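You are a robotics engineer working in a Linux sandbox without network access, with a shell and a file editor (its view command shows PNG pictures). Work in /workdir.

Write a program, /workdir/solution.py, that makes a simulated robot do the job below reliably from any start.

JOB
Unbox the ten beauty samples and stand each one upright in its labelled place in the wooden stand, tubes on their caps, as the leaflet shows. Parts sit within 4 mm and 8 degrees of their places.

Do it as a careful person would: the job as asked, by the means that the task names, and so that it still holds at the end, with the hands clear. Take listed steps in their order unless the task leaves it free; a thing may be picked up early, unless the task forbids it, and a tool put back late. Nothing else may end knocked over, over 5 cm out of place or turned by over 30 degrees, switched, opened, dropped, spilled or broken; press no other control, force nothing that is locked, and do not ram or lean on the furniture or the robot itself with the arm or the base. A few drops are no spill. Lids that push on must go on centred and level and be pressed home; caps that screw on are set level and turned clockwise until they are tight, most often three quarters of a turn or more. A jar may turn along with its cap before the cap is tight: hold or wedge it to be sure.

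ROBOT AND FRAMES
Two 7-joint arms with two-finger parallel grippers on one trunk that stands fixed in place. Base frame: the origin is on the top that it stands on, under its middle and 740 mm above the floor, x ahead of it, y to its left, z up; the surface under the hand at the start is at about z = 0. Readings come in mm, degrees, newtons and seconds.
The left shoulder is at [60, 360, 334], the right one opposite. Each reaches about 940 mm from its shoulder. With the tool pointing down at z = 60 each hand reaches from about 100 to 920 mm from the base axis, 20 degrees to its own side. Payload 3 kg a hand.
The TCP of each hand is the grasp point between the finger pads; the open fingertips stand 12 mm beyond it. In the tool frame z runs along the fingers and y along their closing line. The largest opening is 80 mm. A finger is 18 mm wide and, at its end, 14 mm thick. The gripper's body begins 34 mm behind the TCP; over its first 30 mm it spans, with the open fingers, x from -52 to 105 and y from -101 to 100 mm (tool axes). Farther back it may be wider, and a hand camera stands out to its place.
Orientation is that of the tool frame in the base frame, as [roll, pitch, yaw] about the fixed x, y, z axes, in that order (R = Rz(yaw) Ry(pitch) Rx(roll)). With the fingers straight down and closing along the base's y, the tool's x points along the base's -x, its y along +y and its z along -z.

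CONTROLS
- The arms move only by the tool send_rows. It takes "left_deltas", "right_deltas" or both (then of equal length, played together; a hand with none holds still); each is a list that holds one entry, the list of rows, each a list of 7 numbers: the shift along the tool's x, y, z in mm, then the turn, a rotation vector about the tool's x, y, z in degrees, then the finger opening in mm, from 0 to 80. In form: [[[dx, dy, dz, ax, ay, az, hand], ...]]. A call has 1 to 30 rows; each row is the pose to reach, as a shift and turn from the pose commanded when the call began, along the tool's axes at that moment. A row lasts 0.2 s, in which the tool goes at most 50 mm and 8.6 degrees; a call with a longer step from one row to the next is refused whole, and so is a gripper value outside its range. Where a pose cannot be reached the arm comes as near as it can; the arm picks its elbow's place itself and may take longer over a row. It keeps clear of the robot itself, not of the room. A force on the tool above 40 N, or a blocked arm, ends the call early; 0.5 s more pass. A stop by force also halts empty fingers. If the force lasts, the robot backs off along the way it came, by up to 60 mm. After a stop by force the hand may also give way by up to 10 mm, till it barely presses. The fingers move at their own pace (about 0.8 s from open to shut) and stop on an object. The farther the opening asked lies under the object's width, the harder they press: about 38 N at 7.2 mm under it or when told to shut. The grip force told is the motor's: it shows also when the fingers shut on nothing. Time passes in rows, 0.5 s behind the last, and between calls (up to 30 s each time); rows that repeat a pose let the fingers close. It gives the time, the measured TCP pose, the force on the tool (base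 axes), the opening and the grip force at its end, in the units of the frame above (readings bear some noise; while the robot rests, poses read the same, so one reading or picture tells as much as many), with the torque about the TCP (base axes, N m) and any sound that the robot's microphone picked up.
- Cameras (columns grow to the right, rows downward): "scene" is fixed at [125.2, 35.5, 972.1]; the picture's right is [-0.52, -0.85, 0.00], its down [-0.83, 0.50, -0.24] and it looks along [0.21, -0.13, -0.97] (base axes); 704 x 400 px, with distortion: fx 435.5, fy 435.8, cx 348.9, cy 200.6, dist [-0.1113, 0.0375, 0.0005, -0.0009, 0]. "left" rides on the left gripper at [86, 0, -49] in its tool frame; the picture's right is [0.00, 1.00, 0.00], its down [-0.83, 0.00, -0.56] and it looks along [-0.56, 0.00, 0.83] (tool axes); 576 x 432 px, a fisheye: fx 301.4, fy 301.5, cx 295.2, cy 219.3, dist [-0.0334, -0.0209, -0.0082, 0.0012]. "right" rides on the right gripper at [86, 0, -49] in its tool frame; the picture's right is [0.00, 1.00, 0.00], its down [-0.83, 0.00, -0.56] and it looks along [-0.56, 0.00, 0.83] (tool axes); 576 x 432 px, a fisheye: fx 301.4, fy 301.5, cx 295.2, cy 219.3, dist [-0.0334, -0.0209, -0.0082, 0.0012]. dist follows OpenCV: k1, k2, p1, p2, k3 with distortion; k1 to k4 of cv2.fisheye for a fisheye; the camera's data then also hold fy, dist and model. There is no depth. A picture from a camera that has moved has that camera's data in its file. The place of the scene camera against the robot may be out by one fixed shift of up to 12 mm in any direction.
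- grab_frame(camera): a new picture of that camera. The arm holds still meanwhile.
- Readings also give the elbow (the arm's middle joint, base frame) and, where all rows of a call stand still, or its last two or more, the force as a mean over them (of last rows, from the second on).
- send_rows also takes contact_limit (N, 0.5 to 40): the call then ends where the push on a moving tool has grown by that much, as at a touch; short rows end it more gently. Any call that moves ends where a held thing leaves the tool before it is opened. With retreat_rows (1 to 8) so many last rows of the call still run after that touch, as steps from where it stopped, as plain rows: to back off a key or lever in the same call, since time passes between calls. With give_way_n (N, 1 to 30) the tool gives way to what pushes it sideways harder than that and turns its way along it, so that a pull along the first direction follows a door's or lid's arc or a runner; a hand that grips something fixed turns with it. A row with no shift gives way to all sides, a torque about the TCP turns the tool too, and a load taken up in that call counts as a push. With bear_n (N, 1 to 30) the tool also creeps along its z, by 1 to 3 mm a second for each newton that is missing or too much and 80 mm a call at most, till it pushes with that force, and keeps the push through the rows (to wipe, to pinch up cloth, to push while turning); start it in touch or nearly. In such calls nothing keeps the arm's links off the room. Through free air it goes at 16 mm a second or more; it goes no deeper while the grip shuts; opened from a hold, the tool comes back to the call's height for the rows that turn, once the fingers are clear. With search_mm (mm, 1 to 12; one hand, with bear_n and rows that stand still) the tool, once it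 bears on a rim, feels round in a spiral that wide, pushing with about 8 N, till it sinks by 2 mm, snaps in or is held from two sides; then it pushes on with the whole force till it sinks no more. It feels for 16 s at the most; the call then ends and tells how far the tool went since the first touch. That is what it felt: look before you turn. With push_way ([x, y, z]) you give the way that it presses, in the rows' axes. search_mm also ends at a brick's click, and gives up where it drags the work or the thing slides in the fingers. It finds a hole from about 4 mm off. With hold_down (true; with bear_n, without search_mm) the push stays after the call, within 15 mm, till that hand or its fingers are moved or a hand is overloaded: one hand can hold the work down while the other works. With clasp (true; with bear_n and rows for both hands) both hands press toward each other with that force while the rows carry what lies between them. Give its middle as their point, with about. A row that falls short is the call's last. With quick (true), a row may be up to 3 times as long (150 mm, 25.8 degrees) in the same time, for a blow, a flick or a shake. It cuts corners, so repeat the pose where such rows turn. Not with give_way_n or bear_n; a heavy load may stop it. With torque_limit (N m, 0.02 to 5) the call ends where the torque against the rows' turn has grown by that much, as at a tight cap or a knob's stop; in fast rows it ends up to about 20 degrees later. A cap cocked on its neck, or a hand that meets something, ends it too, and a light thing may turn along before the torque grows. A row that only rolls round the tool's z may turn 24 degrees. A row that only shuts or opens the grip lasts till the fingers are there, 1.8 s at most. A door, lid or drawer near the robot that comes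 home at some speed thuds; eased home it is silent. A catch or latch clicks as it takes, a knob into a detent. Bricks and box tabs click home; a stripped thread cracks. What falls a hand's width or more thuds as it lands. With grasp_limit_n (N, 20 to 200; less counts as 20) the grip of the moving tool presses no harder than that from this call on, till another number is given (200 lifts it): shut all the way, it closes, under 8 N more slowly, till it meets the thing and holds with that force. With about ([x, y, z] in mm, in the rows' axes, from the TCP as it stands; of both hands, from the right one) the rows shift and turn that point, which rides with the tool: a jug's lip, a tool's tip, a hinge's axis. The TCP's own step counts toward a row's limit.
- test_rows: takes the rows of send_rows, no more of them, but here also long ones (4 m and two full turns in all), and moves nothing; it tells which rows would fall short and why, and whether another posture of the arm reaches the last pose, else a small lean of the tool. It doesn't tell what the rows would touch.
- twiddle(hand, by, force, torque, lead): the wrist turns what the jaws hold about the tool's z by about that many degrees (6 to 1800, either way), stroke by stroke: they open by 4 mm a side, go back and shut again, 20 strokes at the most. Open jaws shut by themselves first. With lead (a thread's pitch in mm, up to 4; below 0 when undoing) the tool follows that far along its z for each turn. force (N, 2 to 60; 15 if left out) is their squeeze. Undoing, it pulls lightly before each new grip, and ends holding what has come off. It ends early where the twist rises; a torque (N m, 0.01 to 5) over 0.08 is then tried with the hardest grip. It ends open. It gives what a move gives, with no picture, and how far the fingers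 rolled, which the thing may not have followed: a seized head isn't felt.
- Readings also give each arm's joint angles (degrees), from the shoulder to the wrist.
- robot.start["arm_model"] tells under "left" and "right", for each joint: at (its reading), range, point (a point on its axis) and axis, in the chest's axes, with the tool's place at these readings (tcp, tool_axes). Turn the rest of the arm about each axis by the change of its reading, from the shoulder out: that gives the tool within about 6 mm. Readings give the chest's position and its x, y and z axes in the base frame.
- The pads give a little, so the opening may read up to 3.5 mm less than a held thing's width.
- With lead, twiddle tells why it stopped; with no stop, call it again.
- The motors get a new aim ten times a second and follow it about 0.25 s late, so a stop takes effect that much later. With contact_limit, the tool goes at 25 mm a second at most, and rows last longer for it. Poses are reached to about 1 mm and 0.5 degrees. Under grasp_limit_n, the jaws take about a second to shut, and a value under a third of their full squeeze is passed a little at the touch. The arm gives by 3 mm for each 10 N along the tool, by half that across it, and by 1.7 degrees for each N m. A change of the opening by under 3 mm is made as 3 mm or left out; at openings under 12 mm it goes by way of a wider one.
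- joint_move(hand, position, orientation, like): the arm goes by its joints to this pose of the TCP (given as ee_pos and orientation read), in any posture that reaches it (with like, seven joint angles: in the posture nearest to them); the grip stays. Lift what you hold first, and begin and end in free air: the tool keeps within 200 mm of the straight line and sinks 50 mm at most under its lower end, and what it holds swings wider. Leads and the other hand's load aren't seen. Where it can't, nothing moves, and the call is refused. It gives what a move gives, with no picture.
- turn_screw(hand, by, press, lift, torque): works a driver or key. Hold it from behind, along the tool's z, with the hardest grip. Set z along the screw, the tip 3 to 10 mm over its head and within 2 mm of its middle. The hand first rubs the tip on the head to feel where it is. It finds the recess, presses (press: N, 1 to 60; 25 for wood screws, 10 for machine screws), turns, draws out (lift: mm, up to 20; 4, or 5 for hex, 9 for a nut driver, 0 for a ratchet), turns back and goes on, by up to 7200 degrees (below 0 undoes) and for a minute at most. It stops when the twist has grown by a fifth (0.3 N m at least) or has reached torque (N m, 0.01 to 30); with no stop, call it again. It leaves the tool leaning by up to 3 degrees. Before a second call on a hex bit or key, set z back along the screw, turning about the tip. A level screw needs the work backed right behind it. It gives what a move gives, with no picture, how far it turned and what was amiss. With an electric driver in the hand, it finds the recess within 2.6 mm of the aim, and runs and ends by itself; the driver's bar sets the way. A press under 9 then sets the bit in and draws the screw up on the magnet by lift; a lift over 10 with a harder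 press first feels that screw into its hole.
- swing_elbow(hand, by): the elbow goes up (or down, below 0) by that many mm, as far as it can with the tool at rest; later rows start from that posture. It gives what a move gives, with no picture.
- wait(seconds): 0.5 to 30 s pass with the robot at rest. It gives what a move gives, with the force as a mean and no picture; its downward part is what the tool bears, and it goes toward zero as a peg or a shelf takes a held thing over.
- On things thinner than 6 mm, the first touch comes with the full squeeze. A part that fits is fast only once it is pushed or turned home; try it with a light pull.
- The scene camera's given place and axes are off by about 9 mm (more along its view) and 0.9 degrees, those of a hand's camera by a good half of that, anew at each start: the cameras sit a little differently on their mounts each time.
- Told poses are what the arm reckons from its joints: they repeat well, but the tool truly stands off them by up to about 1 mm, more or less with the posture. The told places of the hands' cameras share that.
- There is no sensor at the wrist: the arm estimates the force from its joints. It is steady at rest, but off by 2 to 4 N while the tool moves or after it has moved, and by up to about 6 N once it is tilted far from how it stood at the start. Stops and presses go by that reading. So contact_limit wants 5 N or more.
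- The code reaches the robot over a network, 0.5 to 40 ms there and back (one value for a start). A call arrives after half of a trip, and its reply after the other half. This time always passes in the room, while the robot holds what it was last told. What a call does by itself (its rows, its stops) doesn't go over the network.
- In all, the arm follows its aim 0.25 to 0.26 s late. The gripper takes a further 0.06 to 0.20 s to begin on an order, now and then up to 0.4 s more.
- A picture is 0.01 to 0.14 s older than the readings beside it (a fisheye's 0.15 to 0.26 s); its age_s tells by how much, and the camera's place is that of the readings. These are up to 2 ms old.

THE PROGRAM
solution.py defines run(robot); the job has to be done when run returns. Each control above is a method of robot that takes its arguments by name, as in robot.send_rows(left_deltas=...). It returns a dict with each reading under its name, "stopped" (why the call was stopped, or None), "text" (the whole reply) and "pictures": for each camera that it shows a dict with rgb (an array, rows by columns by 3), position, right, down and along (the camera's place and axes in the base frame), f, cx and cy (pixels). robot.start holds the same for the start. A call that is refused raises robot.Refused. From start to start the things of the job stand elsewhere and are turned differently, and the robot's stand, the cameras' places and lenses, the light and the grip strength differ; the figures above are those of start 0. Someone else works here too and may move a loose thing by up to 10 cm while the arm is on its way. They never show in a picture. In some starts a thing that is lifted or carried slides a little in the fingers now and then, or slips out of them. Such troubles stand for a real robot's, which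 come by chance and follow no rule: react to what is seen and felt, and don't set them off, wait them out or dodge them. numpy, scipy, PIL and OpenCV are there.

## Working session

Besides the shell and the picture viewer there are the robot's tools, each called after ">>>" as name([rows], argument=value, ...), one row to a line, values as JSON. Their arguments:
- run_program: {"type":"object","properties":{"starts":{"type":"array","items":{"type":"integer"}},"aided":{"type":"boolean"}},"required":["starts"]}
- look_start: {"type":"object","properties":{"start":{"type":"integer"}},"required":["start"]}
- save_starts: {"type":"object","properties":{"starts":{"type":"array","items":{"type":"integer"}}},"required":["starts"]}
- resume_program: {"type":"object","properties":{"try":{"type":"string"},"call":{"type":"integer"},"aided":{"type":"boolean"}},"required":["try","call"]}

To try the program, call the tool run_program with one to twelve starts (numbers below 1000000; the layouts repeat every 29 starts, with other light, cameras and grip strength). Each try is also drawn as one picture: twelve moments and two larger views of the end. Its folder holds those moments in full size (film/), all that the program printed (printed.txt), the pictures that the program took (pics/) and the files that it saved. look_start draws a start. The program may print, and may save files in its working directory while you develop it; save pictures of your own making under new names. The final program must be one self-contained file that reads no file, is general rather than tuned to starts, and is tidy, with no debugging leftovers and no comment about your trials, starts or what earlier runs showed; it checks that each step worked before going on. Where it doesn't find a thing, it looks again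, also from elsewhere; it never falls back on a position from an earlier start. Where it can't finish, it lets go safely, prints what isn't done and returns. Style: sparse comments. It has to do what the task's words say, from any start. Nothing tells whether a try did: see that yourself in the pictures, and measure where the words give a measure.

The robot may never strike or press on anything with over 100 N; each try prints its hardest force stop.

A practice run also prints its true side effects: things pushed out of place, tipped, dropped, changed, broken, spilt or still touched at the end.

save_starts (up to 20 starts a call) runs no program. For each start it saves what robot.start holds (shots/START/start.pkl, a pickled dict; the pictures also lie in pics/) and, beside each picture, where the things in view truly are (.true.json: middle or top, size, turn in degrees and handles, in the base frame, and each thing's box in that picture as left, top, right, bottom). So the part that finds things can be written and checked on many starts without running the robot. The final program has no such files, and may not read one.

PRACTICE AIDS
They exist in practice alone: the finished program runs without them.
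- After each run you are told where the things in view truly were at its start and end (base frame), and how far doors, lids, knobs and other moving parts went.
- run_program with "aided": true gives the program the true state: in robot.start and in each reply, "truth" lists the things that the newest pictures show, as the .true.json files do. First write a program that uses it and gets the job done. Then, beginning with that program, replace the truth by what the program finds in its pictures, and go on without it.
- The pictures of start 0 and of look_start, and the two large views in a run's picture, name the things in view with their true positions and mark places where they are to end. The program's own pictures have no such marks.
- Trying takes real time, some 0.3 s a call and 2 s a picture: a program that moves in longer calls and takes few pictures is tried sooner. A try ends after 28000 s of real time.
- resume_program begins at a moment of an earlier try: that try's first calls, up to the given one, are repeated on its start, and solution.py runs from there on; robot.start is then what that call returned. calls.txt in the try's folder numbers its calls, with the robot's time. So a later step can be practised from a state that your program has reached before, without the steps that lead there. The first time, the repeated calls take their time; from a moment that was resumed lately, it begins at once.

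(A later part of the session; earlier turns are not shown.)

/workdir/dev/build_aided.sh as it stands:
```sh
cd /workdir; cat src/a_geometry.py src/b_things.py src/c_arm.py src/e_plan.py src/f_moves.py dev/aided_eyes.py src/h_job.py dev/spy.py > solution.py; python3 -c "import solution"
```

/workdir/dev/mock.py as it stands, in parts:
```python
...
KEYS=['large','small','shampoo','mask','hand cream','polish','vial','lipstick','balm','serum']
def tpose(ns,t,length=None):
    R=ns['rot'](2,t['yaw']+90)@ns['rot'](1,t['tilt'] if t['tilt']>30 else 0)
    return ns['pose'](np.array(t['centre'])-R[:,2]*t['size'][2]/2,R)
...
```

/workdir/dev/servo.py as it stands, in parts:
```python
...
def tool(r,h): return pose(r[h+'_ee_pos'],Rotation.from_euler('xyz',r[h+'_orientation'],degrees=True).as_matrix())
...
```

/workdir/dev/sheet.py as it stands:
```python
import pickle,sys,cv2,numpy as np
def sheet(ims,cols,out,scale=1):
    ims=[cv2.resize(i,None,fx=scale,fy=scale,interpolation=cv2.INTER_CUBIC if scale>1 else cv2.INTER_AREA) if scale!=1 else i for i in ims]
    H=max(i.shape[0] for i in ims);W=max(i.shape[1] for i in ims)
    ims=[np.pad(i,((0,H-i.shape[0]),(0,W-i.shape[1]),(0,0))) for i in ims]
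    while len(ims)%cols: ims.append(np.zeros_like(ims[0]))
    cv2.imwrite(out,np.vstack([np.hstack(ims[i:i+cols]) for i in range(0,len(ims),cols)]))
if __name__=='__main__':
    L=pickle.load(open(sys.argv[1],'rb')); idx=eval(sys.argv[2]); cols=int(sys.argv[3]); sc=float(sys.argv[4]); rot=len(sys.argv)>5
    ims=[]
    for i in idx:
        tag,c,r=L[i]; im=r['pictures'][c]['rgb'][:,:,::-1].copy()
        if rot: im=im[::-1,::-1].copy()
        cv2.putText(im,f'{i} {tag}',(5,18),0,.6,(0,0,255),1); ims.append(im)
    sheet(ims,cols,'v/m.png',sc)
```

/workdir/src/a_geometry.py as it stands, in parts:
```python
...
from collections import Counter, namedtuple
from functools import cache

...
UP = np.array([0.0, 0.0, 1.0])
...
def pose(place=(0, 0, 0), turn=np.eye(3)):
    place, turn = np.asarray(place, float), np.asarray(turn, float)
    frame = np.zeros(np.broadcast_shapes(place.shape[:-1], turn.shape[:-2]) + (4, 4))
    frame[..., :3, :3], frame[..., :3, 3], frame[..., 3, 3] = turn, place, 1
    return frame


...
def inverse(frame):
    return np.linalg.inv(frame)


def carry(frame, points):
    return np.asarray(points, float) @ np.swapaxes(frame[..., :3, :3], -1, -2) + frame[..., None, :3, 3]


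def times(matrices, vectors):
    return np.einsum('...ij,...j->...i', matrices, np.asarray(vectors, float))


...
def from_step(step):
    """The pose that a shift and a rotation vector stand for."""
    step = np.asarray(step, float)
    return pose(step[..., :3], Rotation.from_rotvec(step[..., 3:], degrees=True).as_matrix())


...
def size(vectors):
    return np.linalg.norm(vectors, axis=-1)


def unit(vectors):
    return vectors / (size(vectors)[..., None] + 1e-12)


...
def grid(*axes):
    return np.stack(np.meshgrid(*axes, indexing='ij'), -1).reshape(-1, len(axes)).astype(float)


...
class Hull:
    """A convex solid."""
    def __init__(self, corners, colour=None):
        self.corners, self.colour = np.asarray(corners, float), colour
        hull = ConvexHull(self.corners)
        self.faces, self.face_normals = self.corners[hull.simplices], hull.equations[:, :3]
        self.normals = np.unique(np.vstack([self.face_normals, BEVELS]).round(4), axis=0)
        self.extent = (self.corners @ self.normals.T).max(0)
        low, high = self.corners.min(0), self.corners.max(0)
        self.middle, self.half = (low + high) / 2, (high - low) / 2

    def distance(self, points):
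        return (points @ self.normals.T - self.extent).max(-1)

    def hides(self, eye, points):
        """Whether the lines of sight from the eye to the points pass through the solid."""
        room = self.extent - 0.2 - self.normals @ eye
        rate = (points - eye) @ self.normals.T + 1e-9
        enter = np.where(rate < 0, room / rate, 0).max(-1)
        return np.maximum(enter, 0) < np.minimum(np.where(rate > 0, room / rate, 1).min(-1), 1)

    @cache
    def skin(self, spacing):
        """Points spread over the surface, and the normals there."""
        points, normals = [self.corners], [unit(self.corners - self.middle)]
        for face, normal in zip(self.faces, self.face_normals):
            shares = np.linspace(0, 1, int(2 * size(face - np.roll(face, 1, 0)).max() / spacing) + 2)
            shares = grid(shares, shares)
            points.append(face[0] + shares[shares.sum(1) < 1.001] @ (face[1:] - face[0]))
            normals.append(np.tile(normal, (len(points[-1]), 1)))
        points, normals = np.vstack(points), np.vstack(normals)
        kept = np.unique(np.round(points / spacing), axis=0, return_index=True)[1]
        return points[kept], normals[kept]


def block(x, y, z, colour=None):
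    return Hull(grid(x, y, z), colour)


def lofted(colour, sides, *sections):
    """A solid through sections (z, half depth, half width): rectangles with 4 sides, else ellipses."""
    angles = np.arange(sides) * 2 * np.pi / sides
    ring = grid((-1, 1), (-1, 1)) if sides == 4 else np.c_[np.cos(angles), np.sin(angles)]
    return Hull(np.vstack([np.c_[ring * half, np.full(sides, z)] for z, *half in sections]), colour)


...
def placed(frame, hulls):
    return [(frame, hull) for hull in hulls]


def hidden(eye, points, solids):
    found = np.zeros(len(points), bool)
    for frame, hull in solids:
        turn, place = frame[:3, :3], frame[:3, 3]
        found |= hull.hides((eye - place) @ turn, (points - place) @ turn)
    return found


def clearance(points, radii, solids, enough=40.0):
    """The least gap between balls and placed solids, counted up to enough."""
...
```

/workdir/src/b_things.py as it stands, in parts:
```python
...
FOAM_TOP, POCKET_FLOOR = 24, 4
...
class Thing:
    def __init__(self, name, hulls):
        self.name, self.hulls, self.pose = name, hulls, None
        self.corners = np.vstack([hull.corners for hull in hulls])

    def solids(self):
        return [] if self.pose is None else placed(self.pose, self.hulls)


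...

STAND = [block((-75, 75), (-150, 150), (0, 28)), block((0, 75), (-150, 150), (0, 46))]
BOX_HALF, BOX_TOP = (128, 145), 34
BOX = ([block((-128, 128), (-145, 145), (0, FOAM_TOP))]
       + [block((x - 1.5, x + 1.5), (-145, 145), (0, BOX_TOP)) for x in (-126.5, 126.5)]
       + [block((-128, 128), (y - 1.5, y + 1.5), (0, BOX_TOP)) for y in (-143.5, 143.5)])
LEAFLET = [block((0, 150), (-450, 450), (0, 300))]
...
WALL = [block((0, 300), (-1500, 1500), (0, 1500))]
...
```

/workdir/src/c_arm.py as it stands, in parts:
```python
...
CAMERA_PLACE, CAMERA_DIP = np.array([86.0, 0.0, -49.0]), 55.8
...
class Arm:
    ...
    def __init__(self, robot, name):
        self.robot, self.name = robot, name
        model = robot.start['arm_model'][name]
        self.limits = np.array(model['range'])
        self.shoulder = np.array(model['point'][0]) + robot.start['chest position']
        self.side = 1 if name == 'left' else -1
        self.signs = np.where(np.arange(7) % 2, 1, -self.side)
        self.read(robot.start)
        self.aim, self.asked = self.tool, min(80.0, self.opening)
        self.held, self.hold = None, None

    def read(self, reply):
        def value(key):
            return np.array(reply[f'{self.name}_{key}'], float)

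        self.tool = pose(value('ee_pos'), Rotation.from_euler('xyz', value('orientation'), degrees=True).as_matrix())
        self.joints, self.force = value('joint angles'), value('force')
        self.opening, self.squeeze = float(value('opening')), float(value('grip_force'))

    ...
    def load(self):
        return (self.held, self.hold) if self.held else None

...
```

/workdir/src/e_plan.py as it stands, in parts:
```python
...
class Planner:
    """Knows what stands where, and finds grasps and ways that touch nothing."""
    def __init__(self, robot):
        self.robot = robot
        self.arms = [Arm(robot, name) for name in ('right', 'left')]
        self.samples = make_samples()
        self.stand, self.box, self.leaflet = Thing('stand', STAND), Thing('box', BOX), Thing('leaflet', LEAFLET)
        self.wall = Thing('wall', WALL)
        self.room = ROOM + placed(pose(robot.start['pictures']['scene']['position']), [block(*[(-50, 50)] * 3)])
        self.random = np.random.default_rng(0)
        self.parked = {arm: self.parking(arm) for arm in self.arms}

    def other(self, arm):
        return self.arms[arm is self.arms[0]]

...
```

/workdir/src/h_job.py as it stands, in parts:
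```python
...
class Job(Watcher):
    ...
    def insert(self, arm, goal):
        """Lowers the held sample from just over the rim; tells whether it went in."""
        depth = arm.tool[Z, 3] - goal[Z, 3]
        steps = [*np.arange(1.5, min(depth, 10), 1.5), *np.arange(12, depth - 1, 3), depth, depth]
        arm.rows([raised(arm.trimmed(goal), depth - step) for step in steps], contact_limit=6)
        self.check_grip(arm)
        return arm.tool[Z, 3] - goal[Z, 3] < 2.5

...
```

```bash
cd /workdir; python3 - <<'E'
def sub(f,a,b,n=1):
    s=open(f).read(); assert s.count(a)>=1,(f,a); s=s.replace(a,b,n); open(f,'w').write(s)
A='src/a_geometry.py'
sub(A,"from functools import cache","from functools import cache, cached_property")
sub(A,'''        self.middle, self.half = (low + high) / 2, (high - low) / 2
''','''        self.middle, self.half = (low + high) / 2, (high - low) / 2
        face, side = np.nonzero(hull.neighbors > np.arange(len(hull.neighbors))[:, None])
        flanks = self.face_normals[np.c_[face, hull.neighbors[face, side]]]
        bent = size(flanks[:, 0] - flanks[:, 1]) > 1e-3
        self.edges = self.faces[face[:, None], (side[:, None] + (1, 2)) % 3][bent]
        self.flanks = flanks[bent]
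''')
sub(A,'''    @cache
    def skin(''','''    def seen_edges(self, eye):
        """(edges, whether each is part of the contour) of the contour and the creases that face the eye."""
        facing = times(self.flanks, eye - self.edges[:, 0]) > 0
        contour = facing[:, 0] != facing[:, 1]
        seen = contour | (facing[:, 0] & (size(self.flanks[:, 0] - self.flanks[:, 1]) > 1))
        return self.edges[seen], contour[seen]

    @cache
    def skin(''')
sub(A,'''        turn, place = frame[:3, :3], frame[:3, 3]
        found |= hull.hides((eye - place) @ turn, (points - place) @ turn)
''','''        turn, place = frame[:3, :3], frame[:3, 3]
        toward = turn @ hull.middle + place - eye
        near = np.flatnonzero(~found & (size(np.cross(sights, toward)) < size(hull.half)))
        if len(near):
            found[near] = hull.hides((eye - place) @ turn, (points[near] - place) @ turn)
''')
sub(A,"    found = np.zeros(len(points), bool)\n","    found, sights = np.zeros(len(points), bool), unit(points - eye)\n")
sub(A,"    angles = np.arange(sides) * 2 * np.pi / sides\n    ring = grid((-1, 1), (-1, 1)) if sides == 4 else np.c_[np.cos(angles), np.sin(angles)]\n    return Hull(np.vstack([np.c_[ring * half","    return Hull(np.vstack([np.c_[ring(sides) * half")
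sub(A,"def lofted(",'''def ring(sides):
    """The corners, anticlockwise, of the square round the unit circle, or of a polygon on it."""
    angles = (np.arange(sides) + 0.5) * 2 * np.pi / sides
    return np.c_[np.cos(angles), np.sin(angles)] / np.cos(np.pi / sides) ** (1 if sides == 4 else 0.67)


def lofted(''')
E
cat > src/d_vision.py <<'E'


# ---------------------------------------------------------------- fitting shapes to pictures

Outline = namedtuple('Outline', 'points along outward contour colours')
Patch = namedtuple('Patch', 'points colours')
Match = namedtuple('Match', 'steps edges colour seen')
DIRECTIONS = 8


def spread_along(edges, spacing):
    """Points at even spacing on a set of edges, and the edge that each lies on."""
    ends = np.cumsum(size(edges[:, 1] - edges[:, 0]))
    at = np.arange(spacing / 2, ends[-1], spacing)
    index = np.searchsorted(ends, at)
    return edges[index, 1] - unit(edges[index, 1] - edges[index, 0]) * (ends[index] - at)[:, None], index


def outline_of(thing, eye, spacing):
    """The thing's edges as seen from the eye, all in its own frame; outward leads away from the named colour."""
    parts = []
    for hull in thing.hulls:
        edges, contour = hull.seen_edges(eye)
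        points, index = spread_along(edges, spacing)
        along = unit(edges[index, 1] - edges[index, 0])
        outward = unit(np.cross(along, points - eye))
        outward *= np.sign((outward * (points - hull.middle)).sum(1))[:, None]
        parts.append((points, along, outward, contour[index], np.full(len(points), hull.colour)))
    for colour, edges, outward in thing.marks:
        points, index = spread_along(edges, spacing / 2)
        parts.append((points, unit(edges[index, 1] - edges[index, 0]), outward[index],
                      np.ones(len(points), bool), np.full(len(points), colour)))
    return Outline(*map(np.concatenate, zip(*parts)))


def chosen(record, kept):
    return type(record)(*(field[kept] for field in record))


class View:
    """A picture of a hand's camera, with the things that stood in front of others when it was taken."""

    def __init__(self, arm, picture, blockers):
        self.arm, self.tool, self.opening, self.blockers = arm, arm.tool, arm.opening, blockers
        self.focal, self.centre = np.array([picture['f'], picture['fy']]), np.array([picture['cx'], picture['cy']])
        self.warp = np.r_[picture['dist'][::-1], 1]
        self.image = cv2.GaussianBlur(picture['rgb'].astype(np.float32), (0, 0), 0.7)
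        self.last_pixel = np.array(self.image.shape[1::-1]) - 1
        self.shares = {}

    @property
    def camera(self):
        return self.tool @ self.arm.mount

    def project(self, points):
        """Pixels of points in the camera's frame."""
        aside = np.hypot(points[..., X], points[..., Y]) + 1e-6
        angle = np.minimum(np.arctan2(aside, points[..., Z]), 1.3)
        return points[..., :2] * (angle * np.polyval(self.warp, angle ** 2) / aside)[..., None] * self.focal + self.centre

    def shows(self, pixels, border=5):
        return ((pixels > border) & (pixels < self.last_pixel - border)).all(-1) & (size(pixels - self.centre) < 288 - border)

    def index(self, pixels):
        whole = np.clip(pixels + 0.5, 0, self.last_pixel).astype(int)
        return whole[..., 1], whole[..., 0]

    def sample(self, image, pixels):
        return cv2.remap(image, pixels.astype(np.float32), None, cv2.INTER_CUBIC)

    @cached_property
    def mixed(self):
        """Brightness and two colour differences, weighted so that shadows count for less than colours."""
        return self.image @ np.float32([[0.33, 0.9, 0.45], [0.33, -0.9, 0.45], [0.33, 0, -0.9]])

    @cached_property
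    def grain(self):
        return np.median(size(self.mixed - cv2.GaussianBlur(self.mixed, (0, 0), 1.5))[60:300, 100:-100])

    def firmness(self, slope, brightness):
        """0 to 1: how far a slope stands out from the grain and from soft shading."""
        return slope ** 2 / (slope ** 2 + (0.9 * self.grain + 0.012 * brightness) ** 2 + 0.1)

    @cached_property
    def edge_distances(self):
        """For each direction, the distance of every pixel from the nearest edge across that direction."""
        smooth = cv2.GaussianBlur(self.mixed, (0, 0), 0.8)
        slopes = np.stack([cv2.Sobel(smooth, -1, *order, scale=1 / 8) for order in ((1, 0), (0, 1))], -1)
        slope = np.take_along_axis(slopes, size(slopes).argmax(2)[..., None, None], 2)[:, :, 0]
        scaled = (slope * 40 / (0.5 * self.grain + 0.012 * smooth[..., :1] + 0.25)).clip(-9000, 9000).astype(np.int16)
        edges = cv2.Canny(scaled[..., 0].copy(), scaled[..., 1].copy(), 35, 70, L2gradient=True) > 0
        direction = np.arctan2(slope[..., 1], slope[..., 0]) / np.pi * DIRECTIONS
        return np.array([cv2.distanceTransform(np.uint8(~edges | (abs((direction - k + 4) % DIRECTIONS - 4) > 1)), cv2.DIST_L2, 3)
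                         for k in range(DIRECTIONS)])

    def likeness(self, colours, pixels):
        """0 to 1: how well the pixels (last axis: one for each of the colours) show them."""
        found = np.zeros(pixels.shape[:-1], np.float32)
        for colour in set(colours):
            found[..., colours == colour] = self.share(colour)[self.index(pixels[..., colours == colour, :])]
        return found

    def share(self, colour):
        return np.ones(self.image.shape[:2], np.float32)


class Sighting:
    """A thing in a view; frame(steps) gives its pose in the camera's frame for the unknown steps."""

    def __init__(self, view, thing, frame, blockers):
        self.view, self.thing, self.frame, self.blockers = view, thing, frame, blockers

    def pixels(self, points, steps):
        return self.view.project(carry(self.frame(steps), points))

    def visible(self, points, steps):
        frame = self.frame(steps)
        kept = self.view.shows(self.pixels(points, steps)) & ~hidden(inverse(frame)[:3, 3], points, placed(pose(), self.thing.hulls))
        camera = self.view.camera
        kept[kept] = ~hidden(camera[:3, 3], carry(camera @ frame, points[kept]), self.blockers)
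        return kept

    def outline(self, steps, count):
        """About that many points of the visible outline, and the picture's directions across it."""
        eye = inverse(self.frame(steps))[:3, 3]
        outline = outline_of(self.thing, eye, max(self.thing.girth / count, size(eye) / 200))
        outline = chosen(outline, self.visible(outline.points, steps))
        here, along, outward = (self.pixels(outline.points + 0.1 * shift, steps) for shift in (0, outline.along, outline.outward))
        across = unit((along - here)[:, ::-1] * (1, -1))
        return outline, across * np.sign((across * (outward - here)).sum(1))[:, None]

    def patches(self, steps, count):
        """Points well inside the thing's parts, and points just outside them, with the parts' colours."""
        eye = inverse(self.frame(steps))[:3, 3]
        inner = []
        for hull in self.thing.hulls:
            points, normals = hull.skin(self.thing.girth / 70)
            kept = (normals * unit(eye - points)).sum(1) > 0.15
            inner.append((points[kept], np.full(kept.sum(), hull.colour)))
        inner = Patch(*map(np.concatenate, zip(*inner)))
        inner = chosen(inner, self.visible(inner.points, steps))
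        outline = self.outline(steps, count)[0]
        outer = Patch(outline.points + outline.outward * self.thing.girth / 90, outline.colours)
        clear = ~hidden(eye, eye + 2 * (outer.points - eye), placed(pose(), self.thing.hulls))
        return chosen(inner, slice(None, None, len(inner.points) // count + 1)), chosen(outer, clear & outline.contour)

    def rough_scores(self, steps, trials, slack):
        """How well the picture bears out each of the trials near steps, and the weight of that."""
        outline, across = self.outline(steps, 70)
        inner, outer = self.patches(steps, 50)
        if len(across) < 6 or len(inner.points) < 3:
            return 0, 0
        frames = self.frame(trials)
        edge, inside, outside = (self.view.project(carry(frames, part.points)) for part in (outline, inner, outer))
        direction = np.round(np.arctan2(across[:, 1], across[:, 0]) / np.pi * DIRECTIONS).astype(int) % DIRECTIONS
        near = np.exp(-(self.view.edge_distances[(direction, *self.view.index(edge))] / slack) ** 2)
        colour = (self.view.likeness(inner.colours, inside) * self.view.shows(inside)).mean(1)
        spill = self.view.likeness(outer.colours, outside).sum(1) / max(len(outer.points), 1)
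        return np.average(near, 1, 0.4 + 0.6 * outline.contour) + colour * (1 - 0.7 * spill), len(across)

    def edges_across(self, steps, reach):
        """For points of the outline: pixels moved per unknown, and the offsets and weights of the edges nearby."""
        outline, across = self.outline(steps, 240)
        if len(across) < 4:
            return np.zeros((0, len(steps))), np.zeros((0, 3)), np.zeros((0, 3)), outline
        here = self.pixels(outline.points, steps)
        moved = self.pixels(outline.points, steps + 0.01 * np.eye(len(steps)))
        rates = ((moved - here) * across).sum(-1).T / 0.01
        offsets = np.arange(-reach - 1, reach + 1.1, 0.5)
        line = here[:, None] + offsets[:, None] * across[:, None]
        beside = across[:, None, ::-1] * (1, -1)
        profile = sum(self.view.sample(self.view.mixed, line + shift * beside) for shift in (-1.5, 0, 1.5)) / 3
        slope = size(profile[:, 2:] - profile[:, :-2])
        before, peak, after = slope[:, :-2], slope[:, 1:-1], slope[:, 2:]
        offsets = offsets[2:-2] + 0.25 * ((after - before) / (2 * peak - before - after + 1e-6)).clip(-1, 1)
        weights = (peak >= before) * (peak > after) * self.view.firmness(peak, profile[:, 2:-2, 0])
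        weights *= np.sqrt(peak / (peak.max(1, keepdims=True) + 1e-6))
        inside = line[:, 2:-2] - 2.5 * across[:, None]
        weights *= 0.4 + 0.6 * self.view.likeness(outline.colours, inside.swapaxes(0, 1)).T
        best = np.argsort(-weights, 1)[:, :3]
        return rates, np.take_along_axis(offsets, best, 1), np.take_along_axis(weights, best, 1), outline


class Fit:
    """Finds the steps that bring the sightings onto their pictures; spread is how far off each may be."""

    def __init__(self, sightings, spread):
        self.sightings, self.spread = sightings, np.asarray(spread, float) + 1e-3
        self.random = np.random.default_rng(0)

    def rough(self, start, scatter=None, rounds=4, count=300):
        """(score, steps) by ever narrower random trials."""
        steps, shape = np.array(start, float), np.diag(self.spread if scatter is None else scatter)
        for slack in np.geomspace(6, 2, rounds):
            trials = steps + np.r_[np.zeros((1, len(steps))), self.random.normal(size=(count, len(steps)))] @ shape
            scores, weights = zip(*(sighting.rough_scores(steps, trials, slack) for sighting in self.sightings))
            if not sum(weights):
                return 0, steps
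            scores = sum(score * weight for score, weight in zip(scores, weights)) / sum(weights)
            scores = scores - 0.02 * np.log1p(size(trials / self.spread) ** 2)
            order = np.argsort(-scores)[:count // 20]
            steps = trials[order[0]]
            shape = np.linalg.cholesky(np.cov(trials[order].T) + 0.1 * shape.T @ shape + 1e-9 * np.eye(len(steps))).T
        return scores[order[0]], steps

    def fine(self, steps, reaches=(4, 3, 2.5)):
        """Settles the outlines on the edges nearby."""
        for reach in reaches:
            found = [sighting.edges_across(steps, reach) for sighting in self.sightings]
            rates, offsets, weights = (np.concatenate(parts) for parts in list(zip(*found))[:3])
            contour = np.concatenate([part[3].contour[:len(part[0])] for part in found])
            change = np.zeros(len(steps))
            for slack in np.geomspace(reach / 1.7, reach / 4, 8):
                misses = offsets - (rates @ change)[:, None]
                pulls = weights * np.exp(-0.5 * (misses / slack) ** 2)
                shares = pulls / (pulls.sum(1, keepdims=True) + 0.15) * (0.5 + 0.5 * contour)[:, None] * 0.25 / slack ** 2
                prior = 1 / self.spread ** 2
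                information = rates.T * shares.sum(1) @ rates + np.diag(prior)
                change += np.linalg.solve(information, rates.T @ (shares * misses).sum(1) - prior * (steps + change))
            steps = steps + change
        self.covariance = np.linalg.inv(information)
        near = (weights * np.exp(-0.5 * misses ** 2)).max(1, initial=0)[contour]
        colours = [sighting.view.likeness(inner.colours, sighting.pixels(inner.points, steps))
                   for sighting in self.sightings for inner in sighting.patches(steps, 80)[:1]]
        colours = np.concatenate(colours)
        return Match(steps, np.minimum(near * 2, 1).sum() / max(len(near), 1), colours.sum() / max(len(colours), 1), len(near))
E
python3 - <<'E'
def sub(f,a,b,n=1):
    s=open(f).read(); assert s.count(a)>=1,(f,a); s=s.replace(a,b,n); open(f,'w').write(s)
B='/workdir/src/b_things.py';C='/workdir/src/c_arm.py'
sub(B,'''    def __init__(self, name, hulls):
        self.name, self.hulls, self.pose = name, hulls, None
        self.corners = np.vstack([hull.corners for hull in hulls])
''','''    """marks: lines on it that can be seen, as (colour, edges, directions away from that colour)."""

    def __init__(self, name, hulls, marks=()):
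        self.name, self.hulls, self.marks, self.pose = name, hulls, marks, None
        self.corners = np.vstack([hull.corners for hull in hulls])
        self.girth = 2 * np.ptp(self.corners, axis=0).sum()
''')
sub(B,'''STAND = [block((-75, 75), (-150, 150), (0, 28)), block((0, 75), (-150, 150), (0, 46))]''','''def rim(hole):
    sides = 32 if hole.round else 4
    corners = np.c_[ring(sides) * (hole.depth / 2, hole.width / 2) + (hole.x, hole.y), np.full(sides, hole.top)]
    edges = np.stack([corners, np.roll(corners, -1, 0)], 1)
    return 'wood', edges, unit(np.cross(UP, edges[:, 1] - edges[:, 0]))


STAND = [block((-75, 0), (-150, 150), (0, 28), 'wood'), block((0, 75), (-150, 150), (0, 46), 'wood')]''')
sub(B,"""BOX = ([block((-128, 128), (-145, 145), (0, FOAM_TOP))]
       + [block((x - 1.5, x + 1.5), (-145, 145), (0, BOX_TOP)) for x in (-126.5, 126.5)]
       + [block((-128, 128), (y - 1.5, y + 1.5), (0, BOX_TOP)) for y in (-143.5, 143.5)])""",
"""BOX = ([block((-125, 125), (-142, 142), (0, FOAM_TOP), 'dark')]
       + [block((x - 1.5, x + 1.5), (-145, 145), (0, BOX_TOP), 'rose') for x in (-126.5, 126.5)]
       + [block((-128, 128), (y - 1.5, y + 1.5), (0, BOX_TOP), 'rose') for y in (-143.5, 143.5)])""")
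sub(C,"        self.held, self.hold = None, None\n","""        self.held, self.hold = None, None
        camera = robot.start['pictures'][name]
        axes = Rotation.from_matrix(np.transpose([camera[key] for key in ('right', 'down', 'along')])).as_matrix()
        self.mount = pose(CAMERA_PLACE, self.tool[:3, :3].T @ axes)
""")
sub('/workdir/src/e_plan.py',"Thing('stand', STAND), Thing('box', BOX), Thing('leaflet', LEAFLET)\n        self.wall = Thing('wall', WALL)","Thing('stand', STAND, [rim(sample.hole) for sample in self.samples]), Thing('box', BOX), Thing('leaflet', LEAFLET)\n        self.wall = Thing('wall', WALL)")
E
cat > dev/vz.py <<'E'
import sys,pickle,time,copy; sys.path.insert(0,'/workdir/dev')
from mock import *
from sheet import sheet
np.set_printoptions(precision=2,suppress=True,linewidth=220)
import os
ns=load(*sorted(f[:-3] for f in os.listdir('/workdir/src') if f.endswith('.py') and f[0] in os.environ.get('PARTS','abcde'))); globals().update(ns)
class Run:
    def __init__(s,name):
        s.name=name; s.L=pickle.load(open(f'/workdir/runs/{name}/log.pkl','rb')); s.start,s.calls=pickle.load(open(f'/workdir/runs/{name}/calls.pkl','rb'))
        s.J=Planner(s); s.A={a.name:a for a in s.J.arms}
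        f=f'/workdir/v/mount_{name}.pkl'
        if os.path.exists(f):
            for a,m in zip(s.J.arms,pickle.load(open(f,'rb'))): a.mount=m
    def view(s,i):
        t,c,r=s.L[i]
        for a in s.J.arms: a.read(r['state'])
        a=s.A[c]; v=View(a,r['pictures'][c],a.solids()[-2:]+s.J.other(a).solids()); v.tag=t; v.truth={x['name']:x for x in r.get('truth',[])}; v.extra=r['extra']; v.rgb=r['pictures'][c]['rgb']; v.i=i
        return v
    def world(s,v):
        for x in s.J.samples: x.pose=v.extra['poses'][x.name]
        for k in('stand','box'):
            if v.extra[k] is not None: getattr(s.J,k).pose=v.extra[k]
        T={n:t for n,t in v.truth.items()}
        for n,t in T.items():
            if n=='sample stand': s.J.stand.pose=tpose(ns,t)
            elif 'july' in n: s.J.box.pose=tpose(ns,t)
            for k,x in zip(KEYS,s.J.samples):
                if k in n and 'leaflet' not in n and (x.pose is None or t['tilt']<3): x.pose=tpose(ns,t)
        if v.extra['held']:
            x=[x for x in s.J.samples if x.name==v.extra['held']][0]; x.pose=v.tool@inverse(v.extra['hold'])
    def blockers(s,v,thing):
        return v.blockers+[q for x in s.J.samples+[s.J.stand,s.J.box] if x is not thing for q in x.solids()]
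def draw(im,sg,steps,sc,col=(0,0,255),count=400):
    o,_=sg.outline(steps,count)
    for p,c in zip(sg.pixels(o.points,steps),o.contour): cv2.circle(im,tuple(((p+.5)*sc*8-4).astype(int)),8 if sc>1.5 else 4,col if c else (255,255,0),-1,cv2.LINE_AA,3)
def big(v,sc,gain=1): return cv2.convertScaleAbs(cv2.resize(v.rgb[:,:,::-1],None,fx=sc,fy=sc,interpolation=cv2.INTER_CUBIC),alpha=gain)
RUNS=['012_start28','012_start15','012_start27','012_start20','011_start15','011_start28','010_start2']
E
cat > /tmp/d.py <<'E'
from vz import *
for name in RUNS:
    R=Run(name); out=[]
    for a in R.J.arms:
        vs=[R.view(i) for i in range(12) if R.L[i][1]==a.name and R.L[i][0] in('stand','survey')]
        for v in vs: R.world(v)
        S=R.J.stand; P=S.pose.copy()
        sg=[Sighting(v,S,lambda p,v=v:inverse(v.camera@from_step(p[...,:6]))@P@from_step(p[...,6:]),R.blockers(v,S)) for v in vs]
        F=Fit(sg,[3,3,3,.5,.5,.5,2,2,.7,.05,.05,.5]); t=time.time()
        sc,p=F.rough(np.zeros(12),rounds=5); m=F.fine(p,(5,4,3,2.5,2)); print(name,a.name,round(sc,2),m.steps,round(m.edges,2),m.seen,round(time.time()-t,1),np.sqrt(np.diag(F.covariance))[:6],[round(v.grain,2) for v in vs[:2]])
        out.append(a.mount@from_step(m.steps[:6]))
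E
PYTHONPATH=dev python3 /tmp/d.py
```

```text
Traceback (most recent call last):
  File "/tmp/d.py", line 1, in <module>
    from vz import *
  File "/workdir/dev/vz.py", line 3, in <module>
    from sheet import sheet
  File "/workdir/dev/sheet.py", line 1, in <module>
    import pickle,sys,cv2,numpy as np
ModuleNotFoundError: No module named 'cv2'
```

```bash
cd /workdir; echo $PYTHONPATH; cat > dev/py <<'E'
#!/bin/bash
export PYTHONPATH=/workdir/dev:$PYTHONPATH OMP_NUM_THREADS=1 OPENBLAS_NUM_THREADS=1; exec python3 "$@"
E
chmod +x dev/py; dev/py /tmp/d.py
```

```text
012_start28 right 1.13 [ 2.12 -4.59 -4.07  0.03 -0.12  0.11 -1.22  0.9   0.14 -0.04 -0.03  0.07] 0.99 4163 1.2 [0.17 0.41 0.55 0.04 0.03 0.02] [np.float32(0.44), np.float32(0.65)]
012_start28 left 1.0 [ 1.02  6.52 12.51 -0.52  0.13 -0.18 -0.54 -0.14  1.01  0.12 -0.06  0.07] 0.98 3803 1.1 [0.13 0.4  0.59 0.05 0.03 0.02] [np.float32(0.62), np.float32(0.85)]
012_start15 right 1.12 [-2.05  4.09 11.96 -0.18  0.17  0.33 -0.47  0.47 -1.13  0.07 -0.06  0.12] 0.99 4109 1.1 [0.15 0.22 0.49 0.06 0.03 0.02] [np.float32(1.16), np.float32(1.27)]
012_start15 left 1.1 [-6.62  0.83  3.5  -0.45  0.48  0.27 -0.67 -0.24 -1.04  0.05 -0.03  0.06] 0.99 3116 1.1 [0.18 0.35 0.4  0.06 0.02 0.02] [np.float32(0.99), np.float32(1.11)]
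012_start27 right 1.13 [ 1.34 -1.54 -4.67 -0.24 -0.39  0.47 -0.11  0.06 -1.33 -0.02 -0.02  0.07] 0.99 4121 1.1 [0.18 0.24 0.49 0.06 0.03 0.02] [np.float32(0.61), np.float32(0.87)]
012_start27 left 1.14 [ 1.36 -2.07 -0.71  0.15 -0.04 -0.27 -0.8   0.49  0.93  0.07 -0.05  0.09] 0.99 3754 1.0 [0.13 0.42 0.6  0.06 0.02 0.02] [np.float32(0.53), np.float32(0.72)]
012_start20 right 1.11 [-2.52 -0.7   7.3  -0.3   0.2  -0.2  -1.19 -0.35  0.84 -0.03 -0.02  0.09] 0.99 4182 1.2 [0.16 0.39 0.56 0.04 0.03 0.02] [np.float32(1.21), np.float32(1.47)]
012_start20 left 1.09 [-6.67 -0.22  5.92 -0.49  0.31 -0.12 -0.06  0.7   1.5   0.04 -0.09  0.1 ] 0.99 3806 1.1 [0.12 0.41 0.6  0.05 0.02 0.02] [np.float32(0.45), np.float32(0.58)]
011_start15 right 1.12 [-2.06  4.54 11.54 -0.1   0.17  0.32 -0.66  0.35 -0.58  0.06 -0.06  0.08] 0.99 4108 1.1 [0.15 0.22 0.49 0.06 0.03 0.02] [np.float32(1.17), np.float32(1.26)]
011_start15 left 1.1 [-6.48  0.74  3.22 -0.45  0.52  0.29 -0.69 -0.01 -0.8   0.04 -0.04  0.04] 0.99 3121 1.0 [0.18 0.35 0.4  0.06 0.02 0.02] [np.float32(1.0), np.float32(1.11)]
011_start28 right 1.15 [ 1.68 -4.51 -4.21 -0.04 -0.13  0.13 -0.71  0.64  0.41 -0.04 -0.05  0.  ] 0.99 4167 1.2 [0.17 0.41 0.54 0.04 0.03 0.02] [np.float32(0.44), np.float32(0.65)]
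011_start28 left 0.98 [ 1.37  6.41 12.27 -0.55  0.14 -0.19 -0.48  0.11  1.22  0.1  -0.04  0.06] 0.98 3802 1.1 [0.13 0.41 0.59 0.05 0.03 0.02] [np.float32(0.62), np.float32(0.85)]
010_start2 right 1.17 [ 0.68 -0.95  1.81 -0.08  0.05  0.06 -0.73 -0.23 -0.93  0.04 -0.03  0.01] 1.0 4123 1.2 [0.17 0.2  0.52 0.05 0.03 0.02] [np.float32(0.72), np.float32(0.88)]
010_start2 left 1.12 [ 1.54  4.98 -2.86 -0.33  0.5   0.1   0.48  0.86 -0.29  0.02 -0.03  0.15] 0.99 3713 1.1 [0.12 0.42 0.61 0.06 0.02 0.02] [np.float32(0.46), np.float32(0.63)]
```

```bash
cd /workdir; cat >> /tmp/d.py <<'E'
    pickle.dump(out,open(f'v/mount_{name}.pkl','wb'))
E
dev/py /tmp/d.py >/dev/null; cat > /tmp/d2.py <<'E'
from vz import *
ims=[]
res=.125
def rect(v,y0,y1):
    ys,zs=np.arange(y0,y1,res),np.arange(-20,18,res)
    P=np.stack(np.broadcast_arrays(9.,ys[None],zs[:,None]),-1)
    uv=v.project(carry(inverse(v.arm.mount),P.reshape(-1,3))).reshape(len(zs),len(ys),2)
    im=v.sample(v.rgb.astype(np.float32),uv); im=(255*(im.clip(0,255)/255)**.6).astype(np.uint8)[:,:,::-1].copy()
    for y in range(int(y0)//5*5,int(y1),5):
        for z in range(-20,18,5): cv2.circle(im,(int((y-y0)/res),int((z+20)/res)),2 if (y%20 or z) else 4,(0,0,255),-1)
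    return im
for name in ['012_start28','012_start15','012_start27','012_start20']:
    R=Run(name); row=[]
    for i in (5,8):
        v=R.view(i); row.append(rect(v,-20,20)); v=R.view(i+1); row.append(rect(v,30,62)); print(R.view(i).opening,v.opening)
    ims.append(np.hstack(row))
sheet(ims,1,'v/m.png')
E
dev/py /tmp/d2.py
```

```text
0.0 79.4
0.0 79.4
0.0 79.9
0.0 79.9
0.0 79.6
0.0 79.9
0.0 79.7
0.0 80.0
```

View /workdir/v/m.png

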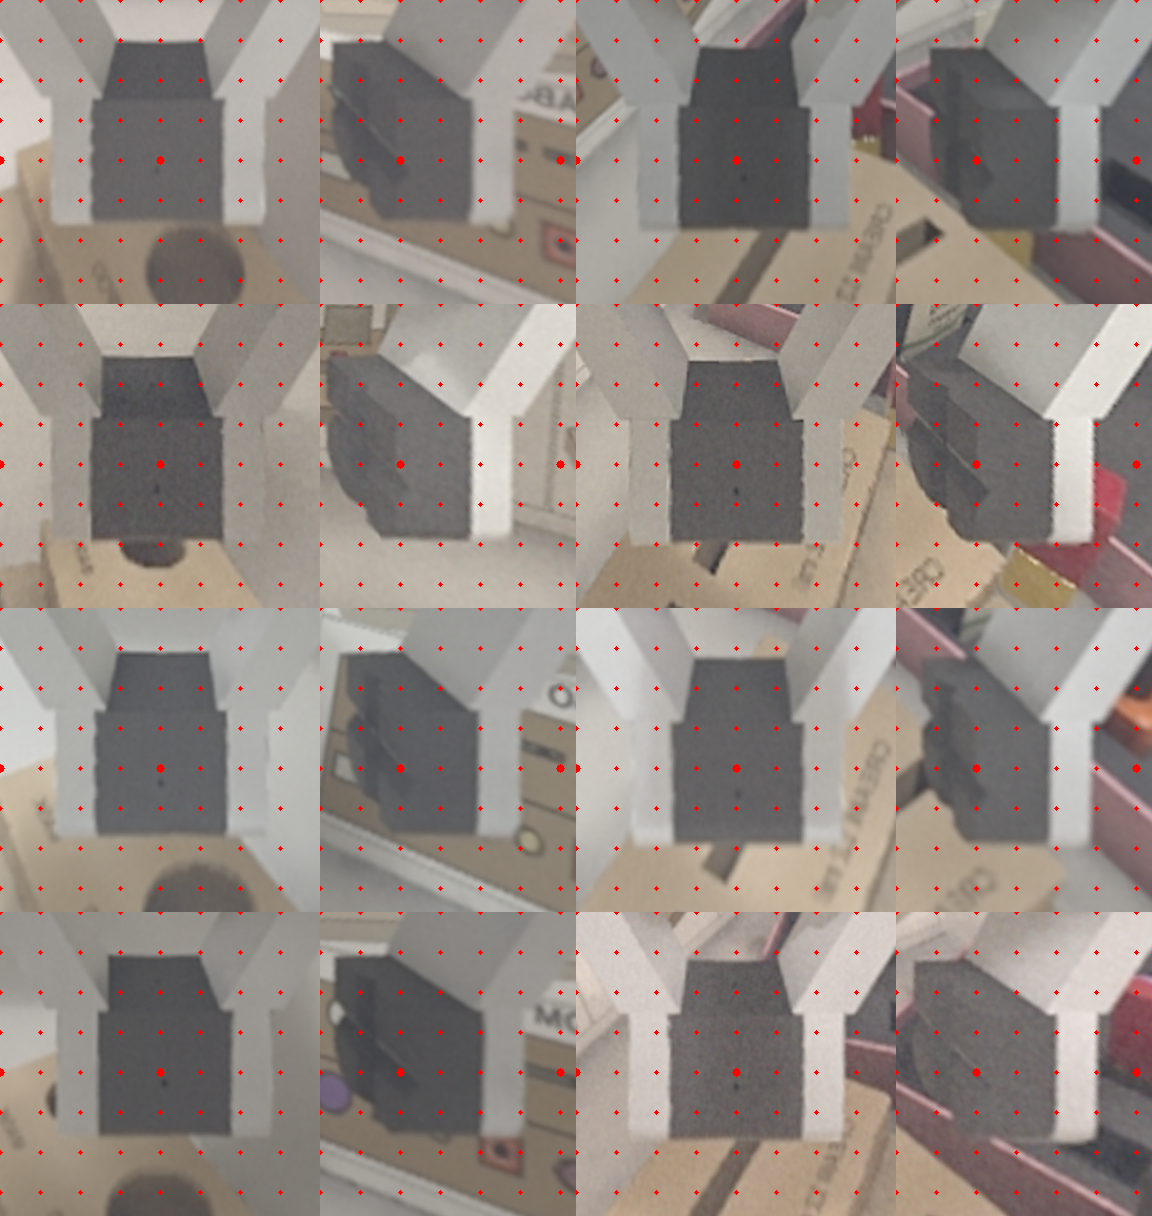

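```bash
cd /workdir; cat >> dev/vz.py <<'E'
def crop(v,sg,steps,H=420,W=300,gain=1.3,over=True):
    uv=sg.pixels(sg.thing.corners,steps); c=(uv.min(0)+uv.max(0))/2; sc=min(W/(np.ptp(uv[:,0])+24),H/(np.ptp(uv[:,1])+24),6)
    M=np.array([[-sc,0,W/2+sc*c[0]],[0,-sc,H/2+sc*c[1]]]); im=cv2.warpAffine(v.rgb[:,:,::-1],M,(W,H),flags=cv2.INTER_CUBIC)
    im=(255*(im/255.*gain).clip(0,1)**.8).astype(np.uint8)
    if over:
        o,_=sg.outline(steps,160)
        for p,k in zip(sg.pixels(o.points,steps),o.contour): cv2.circle(im,tuple(((M[:,:2]@p+M[:,2])*8).astype(int)),7,(0,255,0) if k else (255,255,0),-1,cv2.LINE_AA,3)
    return im
def label(im,s):
    for i,t in enumerate(s.split('\n')): cv2.putText(im,t,(3,14+15*i),0,.45,(0,0,255),1,cv2.LINE_AA)
    return im
def simple(R,v,x,spread=(1,1,1,1,1,1)):
    P=x.pose@pose((0,0,x.length/2)); back=pose((0,0,-x.length/2))
    sg=Sighting(v,x,lambda p:inverse(v.camera)@P@from_step(p)@back,R.blockers(v,x)); return sg,Fit([sg],spread)
E
cat > /tmp/d2.py <<'E'
from vz import *
R=Run('012_start28'); ims=[]
for k in eval(sys.argv[1]):
    x=R.J.samples[k]; idx=[i for i,(t,c,r) in enumerate(R.L) if t.endswith(x.name) and t.split()[0] in('hover','meet','lifted')]
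    pre=[i for i,(t,c,r) in enumerate(R.L) if t=='pre '+x.name][-1]
    for i in [pre]+[i for i in idx if not R.L[i][0].startswith('lifted')][:2]+eval(sys.argv[2]):
        v=R.view(i); R.world(v)
        if v.tag.startswith('meet'): x.pose=R.J.other(v.arm).tool@inverse(R.L[i-1][2]['extra']['hold'])
        sg,F=simple(R,v,x); m=F.fine(np.zeros(6)); ims.append(label(crop(v,sg,m.steps),f'{i} {v.tag}\n{m.steps.round(1)}\n{m.edges:.2f}'))
sheet(ims,6,'v/m.png')
E
dev/py /tmp/d2.py "[2,3,4,5,6,7]" "[]"
```

```text
Traceback (most recent call last):
  File "/tmp/d2.py", line 5, in <module>
    pre=[i for i,(t,c,r) in enumerate(R.L) if t=='pre '+x.name][-1]
        ~~~~~~~~~~~~~~~~~~~~~~~~~~~~~~~~~~~~~~~~~~~~~~~~~~~~~~~^^^^
IndexError: list index out of range
```

View /workdir/v/m.png

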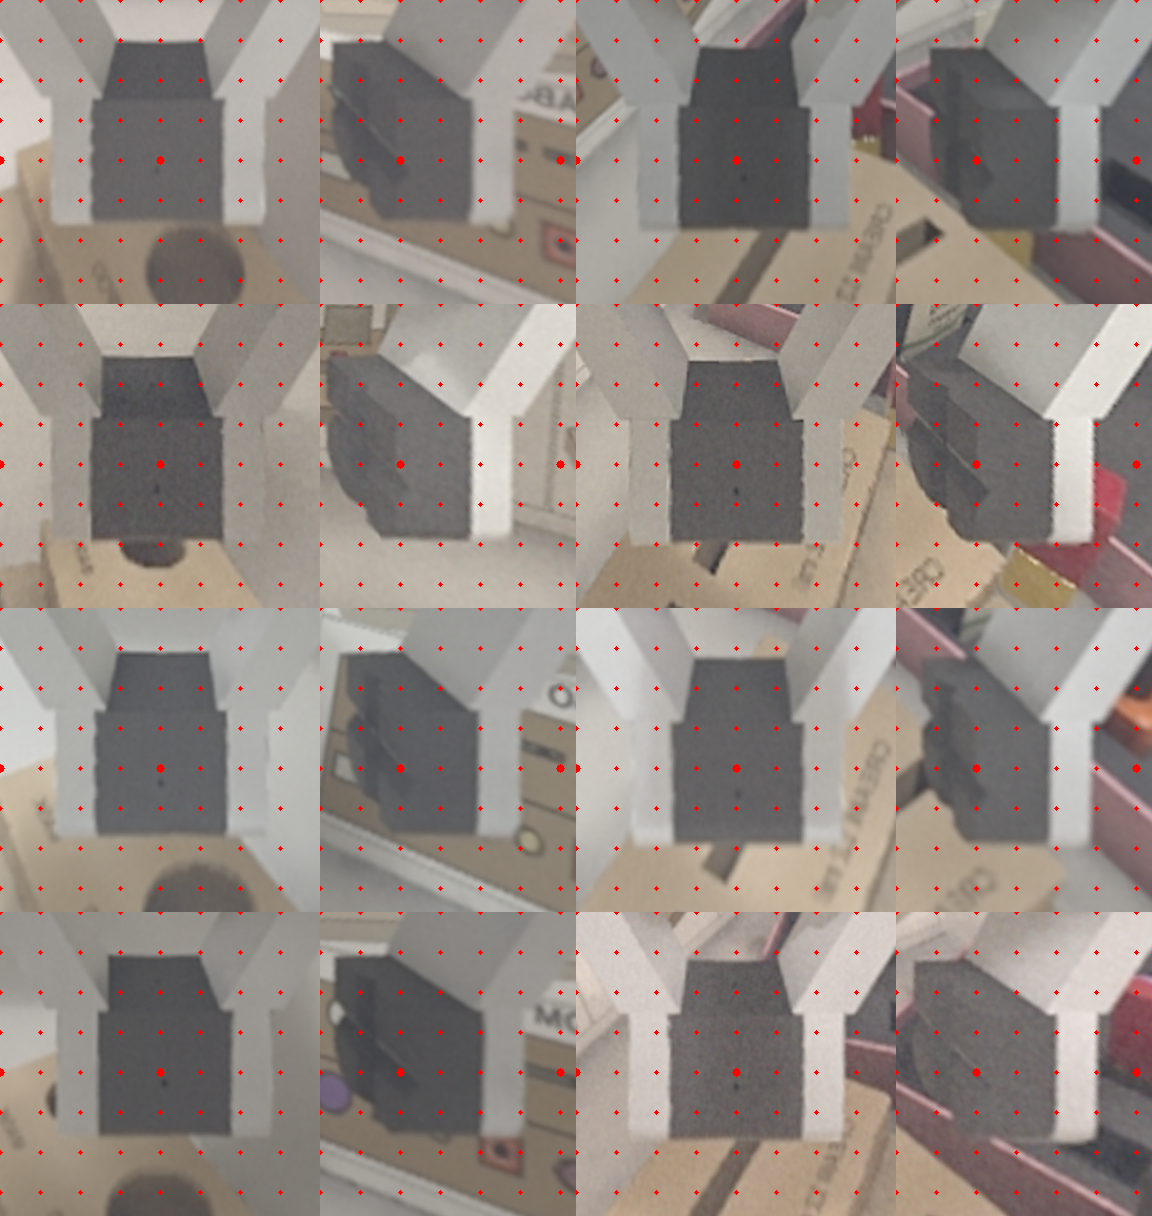

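```bash
cd /workdir; sed -i "s/012_start28/012_start27/; s/simple(R,v,x)/simple(R,v,x,(.4,.4,.15,.3,.3,.5))/" /tmp/d2.py; dev/py /tmp/d2.py "[2,3,4,5,6,7]" "[]"
```

```text
(no output)
```

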